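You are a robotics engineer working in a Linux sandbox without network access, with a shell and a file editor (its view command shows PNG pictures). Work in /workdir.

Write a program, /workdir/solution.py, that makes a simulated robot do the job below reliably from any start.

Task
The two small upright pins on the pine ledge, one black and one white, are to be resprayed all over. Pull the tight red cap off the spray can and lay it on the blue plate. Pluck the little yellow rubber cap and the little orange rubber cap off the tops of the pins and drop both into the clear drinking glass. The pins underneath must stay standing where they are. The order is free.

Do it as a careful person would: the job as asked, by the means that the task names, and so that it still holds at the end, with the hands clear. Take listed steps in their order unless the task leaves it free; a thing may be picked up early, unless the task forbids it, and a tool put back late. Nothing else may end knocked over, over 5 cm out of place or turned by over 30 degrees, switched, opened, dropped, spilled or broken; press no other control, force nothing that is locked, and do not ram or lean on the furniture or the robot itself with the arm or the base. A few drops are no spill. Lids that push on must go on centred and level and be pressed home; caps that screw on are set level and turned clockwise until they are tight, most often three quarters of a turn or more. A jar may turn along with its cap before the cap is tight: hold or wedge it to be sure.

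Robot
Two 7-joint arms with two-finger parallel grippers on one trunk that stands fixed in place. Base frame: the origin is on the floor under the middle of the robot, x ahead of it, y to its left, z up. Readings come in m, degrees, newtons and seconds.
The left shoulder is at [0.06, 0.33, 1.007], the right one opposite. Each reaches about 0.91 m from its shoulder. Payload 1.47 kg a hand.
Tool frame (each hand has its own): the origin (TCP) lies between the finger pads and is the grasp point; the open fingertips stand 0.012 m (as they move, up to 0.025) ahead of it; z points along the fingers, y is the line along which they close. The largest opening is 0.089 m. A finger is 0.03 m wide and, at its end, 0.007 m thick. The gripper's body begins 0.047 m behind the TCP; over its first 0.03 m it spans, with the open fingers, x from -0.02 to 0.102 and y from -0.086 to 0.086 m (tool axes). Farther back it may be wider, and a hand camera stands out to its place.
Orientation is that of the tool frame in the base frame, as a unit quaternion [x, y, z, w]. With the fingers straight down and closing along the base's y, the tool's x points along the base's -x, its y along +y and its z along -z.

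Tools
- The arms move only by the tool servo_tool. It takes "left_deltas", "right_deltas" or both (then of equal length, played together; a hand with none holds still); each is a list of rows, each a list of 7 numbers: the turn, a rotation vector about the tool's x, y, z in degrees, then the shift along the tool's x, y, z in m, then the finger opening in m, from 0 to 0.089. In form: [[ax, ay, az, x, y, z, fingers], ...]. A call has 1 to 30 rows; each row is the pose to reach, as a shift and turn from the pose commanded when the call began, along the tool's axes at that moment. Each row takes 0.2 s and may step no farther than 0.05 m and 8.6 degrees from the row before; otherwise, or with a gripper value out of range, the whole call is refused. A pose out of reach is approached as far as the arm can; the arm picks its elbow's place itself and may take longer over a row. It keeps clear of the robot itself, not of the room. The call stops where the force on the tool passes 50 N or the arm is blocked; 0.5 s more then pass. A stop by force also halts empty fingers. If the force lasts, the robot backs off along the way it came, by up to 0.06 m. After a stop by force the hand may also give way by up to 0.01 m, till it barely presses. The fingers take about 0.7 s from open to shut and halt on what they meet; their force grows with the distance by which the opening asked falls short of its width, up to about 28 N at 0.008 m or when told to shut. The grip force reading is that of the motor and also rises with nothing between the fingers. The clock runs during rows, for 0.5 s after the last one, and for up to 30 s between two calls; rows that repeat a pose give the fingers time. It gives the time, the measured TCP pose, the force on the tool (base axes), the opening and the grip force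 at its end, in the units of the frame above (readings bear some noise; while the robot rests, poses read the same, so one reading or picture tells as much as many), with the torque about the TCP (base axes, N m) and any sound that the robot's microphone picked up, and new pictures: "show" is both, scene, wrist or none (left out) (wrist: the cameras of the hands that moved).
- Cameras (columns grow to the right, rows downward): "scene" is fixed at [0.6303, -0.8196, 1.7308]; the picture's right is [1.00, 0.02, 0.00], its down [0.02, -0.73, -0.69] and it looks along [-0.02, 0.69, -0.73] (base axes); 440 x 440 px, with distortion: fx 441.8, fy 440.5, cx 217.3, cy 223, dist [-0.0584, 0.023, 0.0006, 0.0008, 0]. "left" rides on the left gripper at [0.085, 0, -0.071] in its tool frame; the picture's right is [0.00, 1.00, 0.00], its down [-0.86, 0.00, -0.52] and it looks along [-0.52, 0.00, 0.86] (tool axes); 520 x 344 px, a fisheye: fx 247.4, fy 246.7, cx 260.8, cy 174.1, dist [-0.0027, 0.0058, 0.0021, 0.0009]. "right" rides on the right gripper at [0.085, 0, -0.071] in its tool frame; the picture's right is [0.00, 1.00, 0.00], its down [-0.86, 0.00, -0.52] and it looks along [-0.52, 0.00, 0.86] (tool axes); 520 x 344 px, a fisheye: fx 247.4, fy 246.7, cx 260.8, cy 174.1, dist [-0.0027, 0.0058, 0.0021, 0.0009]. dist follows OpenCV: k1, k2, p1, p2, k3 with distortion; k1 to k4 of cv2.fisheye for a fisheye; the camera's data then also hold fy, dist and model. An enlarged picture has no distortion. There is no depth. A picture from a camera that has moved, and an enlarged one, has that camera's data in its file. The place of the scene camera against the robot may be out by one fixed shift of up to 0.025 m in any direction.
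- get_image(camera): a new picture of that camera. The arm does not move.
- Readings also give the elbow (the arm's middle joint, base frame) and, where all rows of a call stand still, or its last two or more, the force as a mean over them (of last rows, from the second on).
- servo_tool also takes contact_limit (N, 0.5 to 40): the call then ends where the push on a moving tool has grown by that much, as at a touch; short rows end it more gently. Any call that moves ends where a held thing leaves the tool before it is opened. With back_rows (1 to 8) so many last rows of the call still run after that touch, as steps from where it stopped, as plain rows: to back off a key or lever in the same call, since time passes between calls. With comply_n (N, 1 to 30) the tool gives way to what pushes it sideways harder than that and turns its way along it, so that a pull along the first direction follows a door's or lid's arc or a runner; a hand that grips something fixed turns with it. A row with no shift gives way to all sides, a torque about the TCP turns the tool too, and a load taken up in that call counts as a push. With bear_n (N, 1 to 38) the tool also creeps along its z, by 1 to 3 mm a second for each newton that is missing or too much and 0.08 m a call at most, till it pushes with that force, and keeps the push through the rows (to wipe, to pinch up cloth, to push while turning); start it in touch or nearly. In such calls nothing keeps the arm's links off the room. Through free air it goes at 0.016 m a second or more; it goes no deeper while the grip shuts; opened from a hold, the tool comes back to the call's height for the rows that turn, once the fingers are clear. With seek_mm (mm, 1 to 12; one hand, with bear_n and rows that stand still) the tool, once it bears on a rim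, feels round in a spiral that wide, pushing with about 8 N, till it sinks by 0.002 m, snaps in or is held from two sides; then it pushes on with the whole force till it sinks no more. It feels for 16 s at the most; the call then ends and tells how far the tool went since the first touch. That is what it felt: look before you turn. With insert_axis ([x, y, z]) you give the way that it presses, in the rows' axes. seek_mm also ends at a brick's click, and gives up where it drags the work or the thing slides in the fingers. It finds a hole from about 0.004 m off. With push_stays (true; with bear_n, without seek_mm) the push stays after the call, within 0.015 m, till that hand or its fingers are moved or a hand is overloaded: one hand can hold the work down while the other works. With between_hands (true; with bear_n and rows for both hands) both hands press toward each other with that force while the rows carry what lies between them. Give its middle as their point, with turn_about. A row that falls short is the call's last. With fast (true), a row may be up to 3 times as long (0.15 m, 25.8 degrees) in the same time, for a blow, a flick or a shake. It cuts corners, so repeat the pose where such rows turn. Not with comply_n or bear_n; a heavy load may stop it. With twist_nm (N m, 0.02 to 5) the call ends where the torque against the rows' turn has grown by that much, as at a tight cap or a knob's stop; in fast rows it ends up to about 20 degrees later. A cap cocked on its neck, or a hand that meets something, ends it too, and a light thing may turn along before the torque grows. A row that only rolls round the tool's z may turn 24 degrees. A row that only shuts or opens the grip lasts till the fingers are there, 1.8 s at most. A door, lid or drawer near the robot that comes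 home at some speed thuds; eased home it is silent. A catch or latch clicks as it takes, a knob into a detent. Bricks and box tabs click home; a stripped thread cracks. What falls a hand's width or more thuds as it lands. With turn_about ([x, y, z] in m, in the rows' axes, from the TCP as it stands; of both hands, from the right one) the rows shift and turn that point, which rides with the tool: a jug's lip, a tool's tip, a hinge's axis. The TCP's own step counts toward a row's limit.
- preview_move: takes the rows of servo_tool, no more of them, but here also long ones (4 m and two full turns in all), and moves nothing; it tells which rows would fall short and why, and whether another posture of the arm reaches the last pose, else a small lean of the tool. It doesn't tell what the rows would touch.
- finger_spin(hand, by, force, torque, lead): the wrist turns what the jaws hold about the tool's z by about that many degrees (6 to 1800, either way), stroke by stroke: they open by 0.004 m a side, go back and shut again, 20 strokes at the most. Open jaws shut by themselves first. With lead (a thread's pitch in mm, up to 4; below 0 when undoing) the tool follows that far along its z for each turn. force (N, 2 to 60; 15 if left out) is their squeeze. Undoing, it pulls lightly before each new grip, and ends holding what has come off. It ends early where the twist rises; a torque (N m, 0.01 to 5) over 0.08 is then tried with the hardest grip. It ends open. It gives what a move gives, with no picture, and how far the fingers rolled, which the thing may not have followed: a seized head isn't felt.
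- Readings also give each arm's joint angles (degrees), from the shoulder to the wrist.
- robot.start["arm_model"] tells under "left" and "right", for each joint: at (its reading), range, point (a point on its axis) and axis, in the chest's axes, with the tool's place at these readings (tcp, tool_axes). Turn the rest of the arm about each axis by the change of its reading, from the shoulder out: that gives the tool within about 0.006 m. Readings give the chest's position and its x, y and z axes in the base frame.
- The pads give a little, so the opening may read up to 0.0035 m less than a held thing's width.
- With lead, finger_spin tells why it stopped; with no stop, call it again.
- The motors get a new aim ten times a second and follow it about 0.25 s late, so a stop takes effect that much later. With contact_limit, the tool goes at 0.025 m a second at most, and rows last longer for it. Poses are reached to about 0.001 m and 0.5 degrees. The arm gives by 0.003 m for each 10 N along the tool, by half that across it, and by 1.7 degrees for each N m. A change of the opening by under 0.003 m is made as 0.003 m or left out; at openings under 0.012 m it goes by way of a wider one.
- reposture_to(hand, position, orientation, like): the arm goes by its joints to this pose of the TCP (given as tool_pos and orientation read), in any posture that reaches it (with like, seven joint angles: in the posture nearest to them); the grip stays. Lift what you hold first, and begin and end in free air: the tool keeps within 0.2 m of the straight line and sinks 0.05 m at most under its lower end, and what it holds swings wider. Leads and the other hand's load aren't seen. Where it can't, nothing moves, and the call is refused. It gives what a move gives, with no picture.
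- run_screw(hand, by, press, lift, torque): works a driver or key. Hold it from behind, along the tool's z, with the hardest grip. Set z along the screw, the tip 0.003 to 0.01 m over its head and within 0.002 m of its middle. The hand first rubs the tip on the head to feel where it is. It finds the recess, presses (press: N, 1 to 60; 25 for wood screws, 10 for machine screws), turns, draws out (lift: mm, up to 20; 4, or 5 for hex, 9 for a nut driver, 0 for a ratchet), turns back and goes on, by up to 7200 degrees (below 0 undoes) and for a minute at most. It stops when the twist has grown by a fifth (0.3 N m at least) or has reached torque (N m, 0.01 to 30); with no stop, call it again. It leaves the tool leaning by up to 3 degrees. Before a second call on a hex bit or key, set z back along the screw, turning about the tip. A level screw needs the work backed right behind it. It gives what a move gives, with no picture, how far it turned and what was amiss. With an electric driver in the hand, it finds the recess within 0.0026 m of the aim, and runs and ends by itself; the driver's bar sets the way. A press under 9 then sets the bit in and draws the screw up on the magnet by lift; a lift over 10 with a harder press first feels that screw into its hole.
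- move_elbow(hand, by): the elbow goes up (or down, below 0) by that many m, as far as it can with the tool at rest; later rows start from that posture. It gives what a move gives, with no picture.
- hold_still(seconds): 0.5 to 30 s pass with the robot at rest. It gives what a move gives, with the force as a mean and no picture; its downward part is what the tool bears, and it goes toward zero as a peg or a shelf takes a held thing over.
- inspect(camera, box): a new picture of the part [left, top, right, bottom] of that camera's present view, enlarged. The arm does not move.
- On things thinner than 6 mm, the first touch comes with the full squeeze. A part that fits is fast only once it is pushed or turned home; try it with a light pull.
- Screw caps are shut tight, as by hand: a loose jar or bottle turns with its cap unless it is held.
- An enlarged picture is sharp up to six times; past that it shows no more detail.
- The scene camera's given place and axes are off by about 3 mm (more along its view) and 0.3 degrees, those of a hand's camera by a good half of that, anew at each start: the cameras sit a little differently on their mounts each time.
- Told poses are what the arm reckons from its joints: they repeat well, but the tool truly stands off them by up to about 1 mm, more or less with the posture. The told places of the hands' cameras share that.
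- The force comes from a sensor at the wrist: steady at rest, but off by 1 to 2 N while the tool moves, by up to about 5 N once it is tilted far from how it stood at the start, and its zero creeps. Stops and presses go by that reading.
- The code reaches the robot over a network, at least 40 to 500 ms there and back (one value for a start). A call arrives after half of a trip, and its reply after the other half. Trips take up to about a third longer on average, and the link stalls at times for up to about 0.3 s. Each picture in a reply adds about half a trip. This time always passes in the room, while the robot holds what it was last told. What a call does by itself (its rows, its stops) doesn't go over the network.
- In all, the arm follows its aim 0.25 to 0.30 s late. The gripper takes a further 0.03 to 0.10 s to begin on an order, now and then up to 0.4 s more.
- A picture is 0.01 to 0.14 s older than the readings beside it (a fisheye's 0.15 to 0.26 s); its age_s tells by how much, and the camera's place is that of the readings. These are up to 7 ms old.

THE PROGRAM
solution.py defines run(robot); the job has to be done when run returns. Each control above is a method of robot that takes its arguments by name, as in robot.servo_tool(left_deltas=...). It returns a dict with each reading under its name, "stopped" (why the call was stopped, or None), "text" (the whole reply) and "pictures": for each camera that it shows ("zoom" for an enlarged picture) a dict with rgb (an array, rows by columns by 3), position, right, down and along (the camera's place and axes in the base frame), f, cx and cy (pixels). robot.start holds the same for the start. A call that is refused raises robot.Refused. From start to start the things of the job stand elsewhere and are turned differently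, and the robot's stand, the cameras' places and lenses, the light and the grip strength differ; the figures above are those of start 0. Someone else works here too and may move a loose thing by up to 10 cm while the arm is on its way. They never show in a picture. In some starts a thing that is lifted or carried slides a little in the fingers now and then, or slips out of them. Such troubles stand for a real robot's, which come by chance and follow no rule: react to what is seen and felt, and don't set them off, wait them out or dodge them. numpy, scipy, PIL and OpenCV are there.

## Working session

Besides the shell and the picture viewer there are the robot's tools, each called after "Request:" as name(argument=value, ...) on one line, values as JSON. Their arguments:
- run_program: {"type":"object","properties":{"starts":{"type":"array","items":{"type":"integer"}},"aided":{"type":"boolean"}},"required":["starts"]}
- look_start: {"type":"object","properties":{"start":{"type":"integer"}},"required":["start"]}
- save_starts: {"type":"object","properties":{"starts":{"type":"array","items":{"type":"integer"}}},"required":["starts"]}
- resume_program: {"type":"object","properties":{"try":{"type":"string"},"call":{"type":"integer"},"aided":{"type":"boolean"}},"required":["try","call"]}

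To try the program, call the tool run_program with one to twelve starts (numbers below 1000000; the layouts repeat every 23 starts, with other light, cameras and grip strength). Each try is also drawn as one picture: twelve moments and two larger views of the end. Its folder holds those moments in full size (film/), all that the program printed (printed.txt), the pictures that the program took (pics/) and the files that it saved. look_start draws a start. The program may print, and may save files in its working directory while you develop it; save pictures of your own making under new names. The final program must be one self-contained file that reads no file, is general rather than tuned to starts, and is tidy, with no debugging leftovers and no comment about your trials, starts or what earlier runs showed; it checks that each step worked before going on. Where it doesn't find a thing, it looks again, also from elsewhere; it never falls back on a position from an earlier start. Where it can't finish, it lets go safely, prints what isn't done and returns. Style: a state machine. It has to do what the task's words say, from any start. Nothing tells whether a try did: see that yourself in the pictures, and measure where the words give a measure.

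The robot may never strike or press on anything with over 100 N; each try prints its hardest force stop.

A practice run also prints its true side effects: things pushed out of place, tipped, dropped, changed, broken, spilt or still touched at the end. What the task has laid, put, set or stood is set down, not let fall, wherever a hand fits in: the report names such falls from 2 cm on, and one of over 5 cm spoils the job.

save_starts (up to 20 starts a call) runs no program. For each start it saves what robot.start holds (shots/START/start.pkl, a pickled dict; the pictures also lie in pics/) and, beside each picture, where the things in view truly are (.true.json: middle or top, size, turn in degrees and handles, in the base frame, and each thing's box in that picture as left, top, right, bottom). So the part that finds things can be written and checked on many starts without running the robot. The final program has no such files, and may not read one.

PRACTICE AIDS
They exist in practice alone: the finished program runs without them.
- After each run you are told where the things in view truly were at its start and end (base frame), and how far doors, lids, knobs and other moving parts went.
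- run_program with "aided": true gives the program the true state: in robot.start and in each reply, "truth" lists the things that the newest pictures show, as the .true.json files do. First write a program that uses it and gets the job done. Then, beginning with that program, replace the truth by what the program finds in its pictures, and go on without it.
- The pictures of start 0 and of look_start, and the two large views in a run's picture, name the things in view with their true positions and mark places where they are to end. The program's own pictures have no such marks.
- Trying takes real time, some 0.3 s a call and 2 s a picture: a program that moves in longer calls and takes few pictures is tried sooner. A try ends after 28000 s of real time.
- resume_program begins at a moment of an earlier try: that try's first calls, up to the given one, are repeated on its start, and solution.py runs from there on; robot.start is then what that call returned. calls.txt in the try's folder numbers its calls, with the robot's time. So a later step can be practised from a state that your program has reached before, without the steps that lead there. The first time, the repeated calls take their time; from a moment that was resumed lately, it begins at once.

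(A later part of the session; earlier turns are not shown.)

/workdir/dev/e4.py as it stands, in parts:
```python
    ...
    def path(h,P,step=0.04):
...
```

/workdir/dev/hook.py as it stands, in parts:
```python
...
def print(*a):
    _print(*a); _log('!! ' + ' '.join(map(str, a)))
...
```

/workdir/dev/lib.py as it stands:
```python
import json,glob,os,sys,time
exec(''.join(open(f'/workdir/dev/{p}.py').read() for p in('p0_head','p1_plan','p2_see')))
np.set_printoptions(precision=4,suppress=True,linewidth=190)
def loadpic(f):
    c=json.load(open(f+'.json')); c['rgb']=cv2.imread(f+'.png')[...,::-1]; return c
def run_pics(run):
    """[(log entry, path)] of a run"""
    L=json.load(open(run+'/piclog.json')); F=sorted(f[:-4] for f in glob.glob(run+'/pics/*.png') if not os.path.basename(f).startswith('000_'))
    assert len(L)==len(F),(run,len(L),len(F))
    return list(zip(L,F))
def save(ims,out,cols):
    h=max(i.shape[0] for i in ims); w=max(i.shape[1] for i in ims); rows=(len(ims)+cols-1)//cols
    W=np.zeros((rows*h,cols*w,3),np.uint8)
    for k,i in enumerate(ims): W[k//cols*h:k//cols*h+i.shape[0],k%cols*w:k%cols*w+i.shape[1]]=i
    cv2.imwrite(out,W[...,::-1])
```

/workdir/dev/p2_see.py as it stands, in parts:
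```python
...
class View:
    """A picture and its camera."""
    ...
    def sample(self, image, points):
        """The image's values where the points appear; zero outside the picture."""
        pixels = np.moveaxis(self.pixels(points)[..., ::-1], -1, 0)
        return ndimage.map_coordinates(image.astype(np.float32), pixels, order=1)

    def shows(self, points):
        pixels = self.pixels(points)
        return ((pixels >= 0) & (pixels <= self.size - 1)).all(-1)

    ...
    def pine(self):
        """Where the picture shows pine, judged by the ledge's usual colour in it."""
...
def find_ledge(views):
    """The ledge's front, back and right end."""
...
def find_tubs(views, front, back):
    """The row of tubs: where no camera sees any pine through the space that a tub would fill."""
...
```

```bash
cd /workdir; cat > dev/t_ledge.py <<'E'
exec(open('/workdir/dev/lib.py').read())
ims=[]
for run in sorted(glob.glob('/workdir/runs/0*_start*')):
    if not os.path.exists(run+'/piclog.json'): continue
    P=[(e,f) for e,f in run_pics(run) if e['state']=='measure_ledge']
    for k in range(0,len(P),2):
        V=[View(loadpic(f)) for e,f in P[k:k+2]]
        T={}
        for e,f in P[k:k+2]:
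            for t in e['truth'] or []: T.setdefault(t['name'],[]).append(t['centre'])
        pins=sorted(T.get('plunger pin',T.get('masking cap')),key=lambda c:c[1])
        r=find_ledge(V); tb=r and find_tubs(V,r[0],r[1])
        print(os.path.basename(run),k//2,'pins',pins[-1][:2],'ledge',r and np.round(r,3),'tubs',tb and np.round(tb,3),'exp tub',round(pins[-1][0]+.027-.062,3),round(pins[-1][1]+.255-.058,3))
        if k==0 and len(sys.argv)>1 and any(a in run for a in sys.argv[1:]):
            for v in V: ims+= [v.rgb,(v.pine[...,None]*np.array([255,255,255])).astype(np.uint8)]
if ims: save(ims,'/workdir/pics/m1.png',4)
E
python3 dev/t_ledge.py 011_start101 108 109
```

```text
008_start0 0 pins [0.72, -0.126] ledge [ 0.646  0.998 -0.476] tubs [0.682 0.81  0.068] exp tub 0.685 0.071
009_start101 0 pins [0.57, 0.028] ledge None tubs None exp tub 0.535 0.225
009_start101 1 pins [0.57, 0.028] ledge None tubs None exp tub 0.535 0.225
009_start101 2 pins [0.57, 0.028] ledge [ 0.506  0.842 -0.384] tubs [0.53  0.666 0.216] exp tub 0.535 0.225
009_start102 0 pins [0.72, -0.19] ledge [ 0.646  0.998 -0.536] tubs [0.678 0.814 0.004] exp tub 0.685 0.007
009_start103 0 pins [0.72, -0.06] ledge [ 0.65   0.998 -0.536] tubs [0.682 0.814 0.136] exp tub 0.685 0.137
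009_start104 0 pins [0.77, -0.074] ledge [ 0.694  1.042 -0.536] tubs [0.726 0.866 0.12 ] exp tub 0.735 0.123
009_start105 0 pins [0.72, -0.143] ledge [ 0.646  0.994 -0.536] tubs [0.678 0.814 0.048] exp tub 0.685 0.054
009_start106 0 pins [0.72, 0.003] ledge [ 0.646  0.994 -0.484] tubs [0.678 0.818 0.192] exp tub 0.685 0.2
011_start101 0 pins [0.57, 0.028] ledge None tubs None exp tub 0.535 0.225
011_start101 1 pins [0.57, 0.028] ledge None tubs None exp tub 0.535 0.225
011_start101 2 pins [0.57, 0.028] ledge [ 0.506  0.842 -0.384] tubs [0.53  0.666 0.216] exp tub 0.535 0.225
011_start103 0 pins [0.72, -0.06] ledge [ 0.65   1.002 -0.536] tubs [0.682 0.814 0.14 ] exp tub 0.685 0.137
011_start107 0 pins [0.67, -0.146] ledge [ 0.598  0.946 -0.492] tubs [0.634 0.766 0.056] exp tub 0.635 0.051
011_start108 0 pins [0.72, -0.114] ledge None tubs None exp tub 0.685 0.083
011_start108 1 pins [0.72, -0.114] ledge None tubs None exp tub 0.685 0.083
011_start108 2 pins [0.72, -0.114] ledge [ 0.618  0.998 -0.532] tubs [0.678 0.814 0.076] exp tub 0.685 0.083
011_start109 0 pins [0.57, 0.108] ledge [ 0.502  0.846 -0.372] tubs [ 0.526  0.666 -0.176] exp tub 0.535 0.305
011_start110 0 pins [0.72, -0.156] ledge [ 0.65   1.002 -0.536] tubs [0.682 0.818 0.04 ] exp tub 0.685 0.041
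```

View /workdir/pics/m1.png

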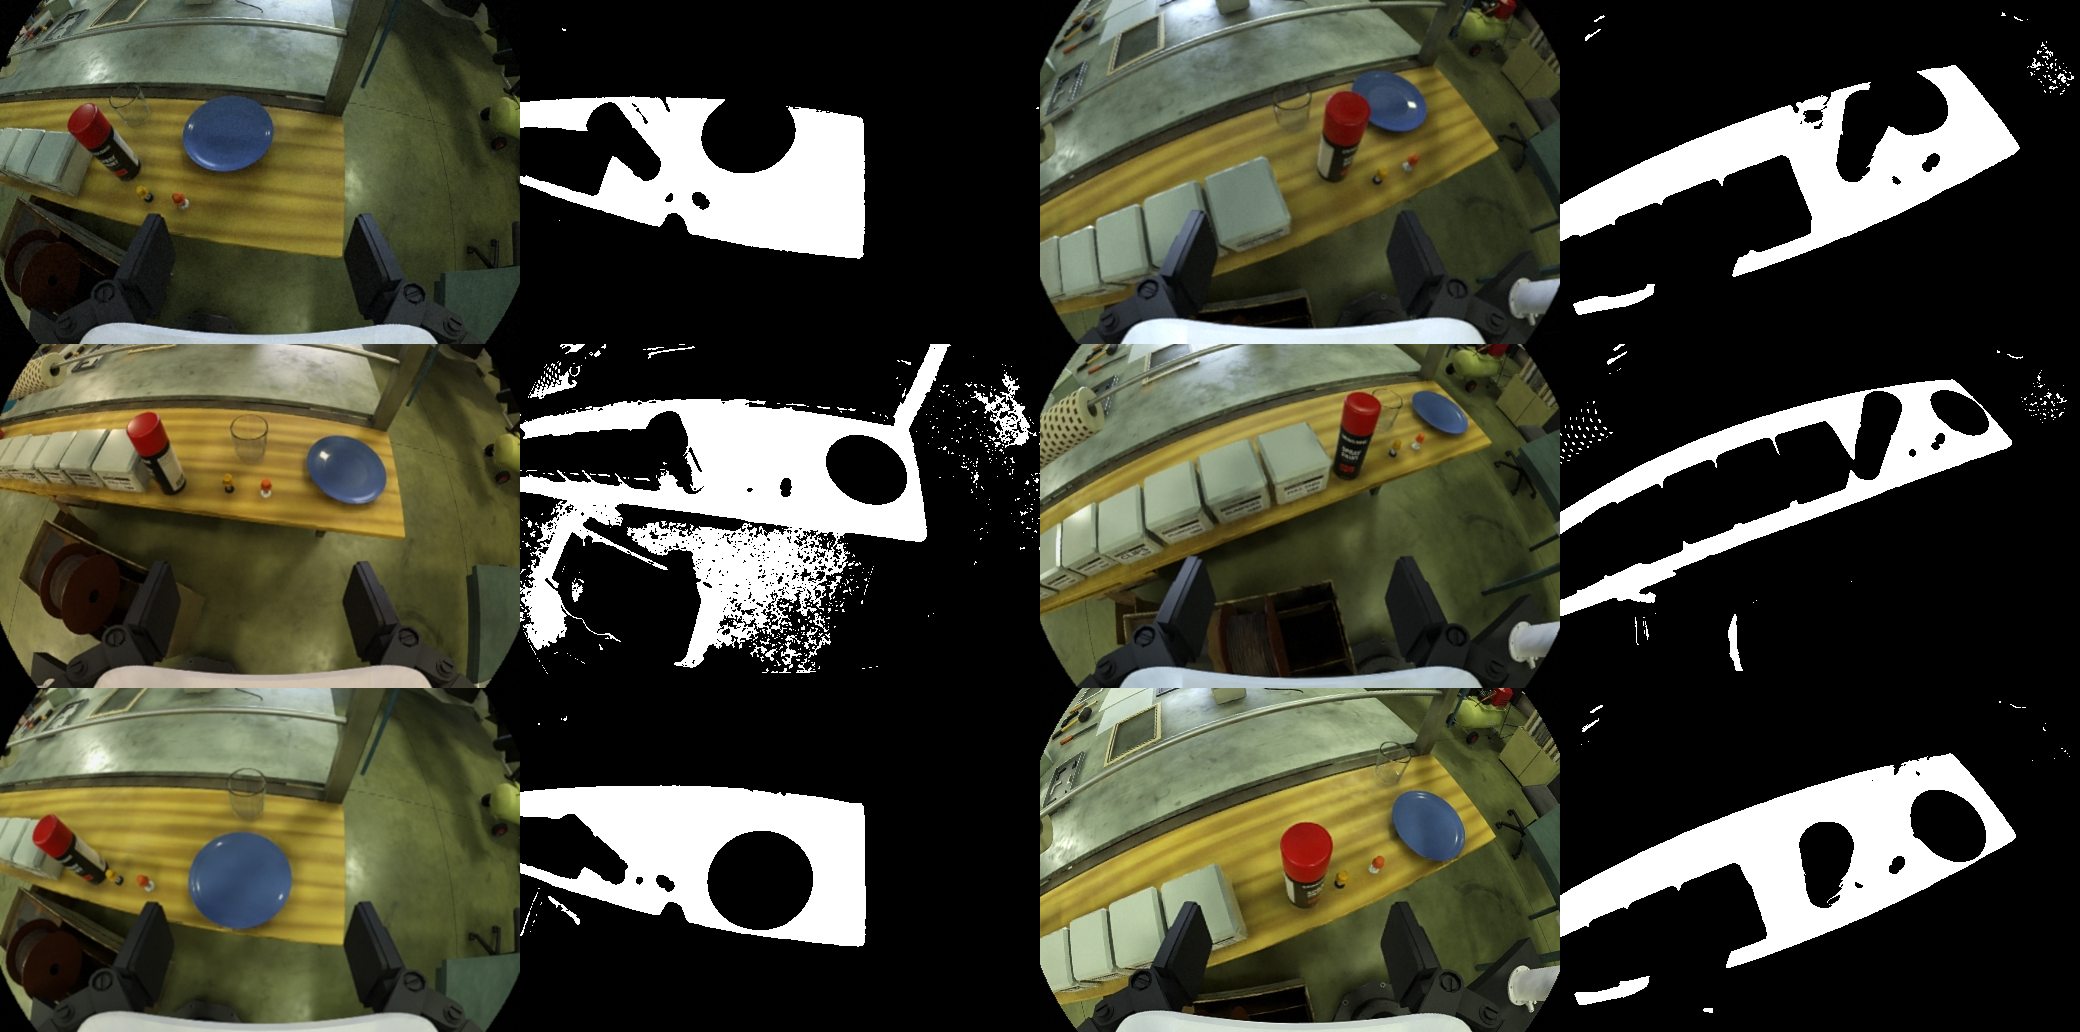

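```bash
cd /workdir; cat >> dev/lib.py <<'E'
def all_pics(pred=lambda e:True, runs='0*'):
    out=[]
    for run in sorted(glob.glob(f'/workdir/runs/{runs}_start*')):
        if os.path.exists(run+'/piclog.json'):
            out+=[(e,f) for e,f in run_pics(run) if pred(e)]
    return out
def label(im,text):
    im=np.ascontiguousarray(im); cv2.putText(im,text,(4,14),cv2.FONT_HERSHEY_SIMPLEX,0.45,(0,0,0),3); cv2.putText(im,text,(4,14),cv2.FONT_HERSHEY_SIMPLEX,0.45,(255,255,255),1); return im
def short(f): return f.split('/')[-3].replace('_start','s')+'/'+os.path.basename(f)[:5]
E
python3 - <<'E'
exec(open('/workdir/dev/lib.py').read())
P=all_pics(lambda e:e['state']=='drop_cap')
ims=[label(loadpic(f)['rgb'][100:,110:410],short(f)) for e,f in P[::2][:12]]
P=all_pics(lambda e:e['state']=='lay_lid')
ims+=[label(cv2.resize(loadpic(f)['rgb'],None,fx=.577,fy=.577,interpolation=cv2.INTER_AREA),short(f)) for e,f in P[:6]]
P=all_pics(lambda e:e['state'] in('hold_can','carry_can'))
ims+=[label(cv2.resize(loadpic(f)['rgb'],None,fx=.577,fy=.577,interpolation=cv2.INTER_AREA),short(f)) for e,f in P[::3][:12]]
save(ims,'pics/m1.png',6)
E
```

```text
(no output)
```

View /workdir/pics/m1.png

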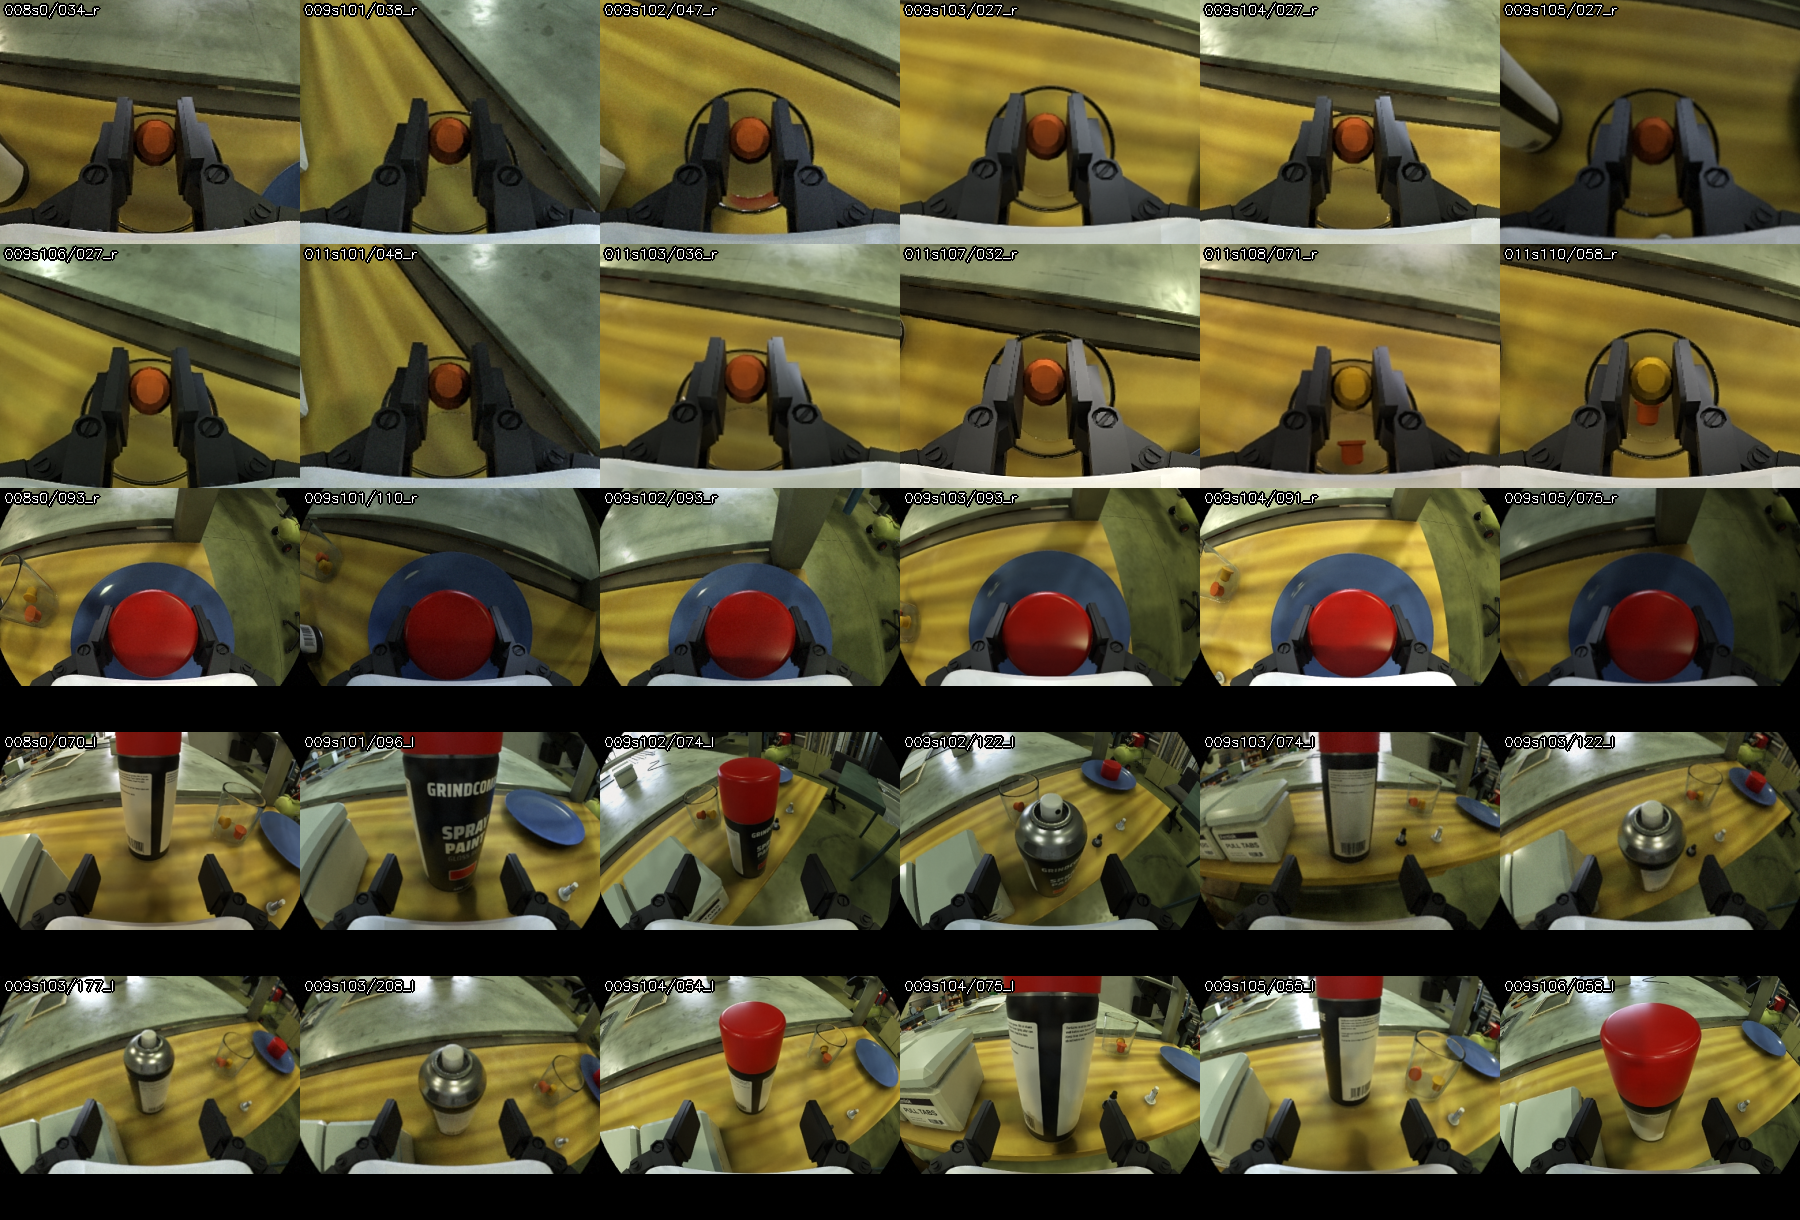

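```bash
cd /workdir; cat > dev/t_col.py <<'E'
exec(open('/workdir/dev/lib.py').read())
import collections
S=collections.defaultdict(list)
seenrun=set()
for e,f in all_pics(lambda e:e['state'] in('pluck_cap',) and e['kind']!='zoom'):
    run=f.split('/')[-3][4:]
    v=View(loadpic(f)); im=cv2.GaussianBlur(v.rgb.astype(np.float32),(0,0),1)
    caps=sorted([t for t in e['truth'] if t['name']=='masking cap' and t['centre'][2]>0.92],key=lambda t:t['centre'][1])
    if len(caps)!=2 or run in seenrun: continue
    seenrun.add(run)
    def at(p):
        p=np.atleast_2d(p); p=p[v.shows(p)]
        if not len(p): return np.full(3,np.nan)
        return np.median(np.stack([v.sample(im[...,k],p) for k in range(3)],-1),0)
    out=run+' '
    for n,t in zip('OY',caps):
        c=np.array(t['centre']); d=v.position[:2]-c[:2]; d/=np.linalg.norm(d)
        out+=f"{n}top {at(c+[0,0,.01]).round().astype(int)} side {at(c+[*(d*.009),0.001]).round().astype(int)} "
    ring=c+[[.03*np.cos(a),.03*np.sin(a),-.04] for a in np.arange(0,6.3,.3)]
    out+=f"pine {at(ring).round().astype(int)} white {im[338,230:290].mean(0).round().astype(int)}"
    print(out)
E
python3 dev/t_col.py; python3 - <<'E'
exec(open('/workdir/dev/lib.py').read())
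ims=[];seen=set()
for e,f in all_pics(lambda e:e['state']=='survey' and e['kind']=='zoom'):
    k=f.split('/')[-3][4:]
    c=sum(1 for s in seen if s[0]==k)
    if c<2: seen.add((k,c)); ims.append(label(cv2.resize(loadpic(f)['rgb'],None,fx=.55,fy=.55,interpolation=cv2.INTER_AREA),short(f)))
save(ims,'pics/m1.png',6)
E
```

```text
start0 Otop [151  67  22] side [103  40   9] Ytop [199 156  25] side [127  92   5] pine [148 123  38] white [231 231 226]
start101 Otop [133  61  22] side [72 27  3] Ytop [121  98  18] side [78 56  2] pine [101  85  28] white [168 182 196]
start102 Otop [149  69  23] side [95 35  4] Ytop [189 155  23] side [108  80   3] pine [150 132  44] white [183 189 188]
start103 Otop [158  73  23] side [124  53  14] Ytop [176 137  21] side [98 68  2] pine [112  91  30] white [215 220 212]
start104 Otop [190  89  27] side [114  42   7] Ytop [188 147  21] side [110  77   2] pine [145 122  41] white [231 234 229]
start105 Otop [88 38 10] side [49 16  2] Ytop [98 75  7] side [58 39  1] pine [70 57 15] white [76 81 75]
start106 Otop [175  84  27] side [121  52  11] Ytop [198 164  25] side [109  80   3] pine [137 121  37] white [106 117  71]
start107 Otop [103  45  14] side [71 28  6] Ytop [134 100  14] side [88 63  7] pine [101  80  23] white [201 197 185]
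start108 Otop [200  89  27] side [150  60  15] Ytop [152 114  23] side [143 100  10] pine [142 108  35] white [233 225 217]
start110 Otop [150  66  19] side [96 37  7] Ytop [170 127  16] side [105  71   2] pine [135 107  31] white [209 205 195]
```

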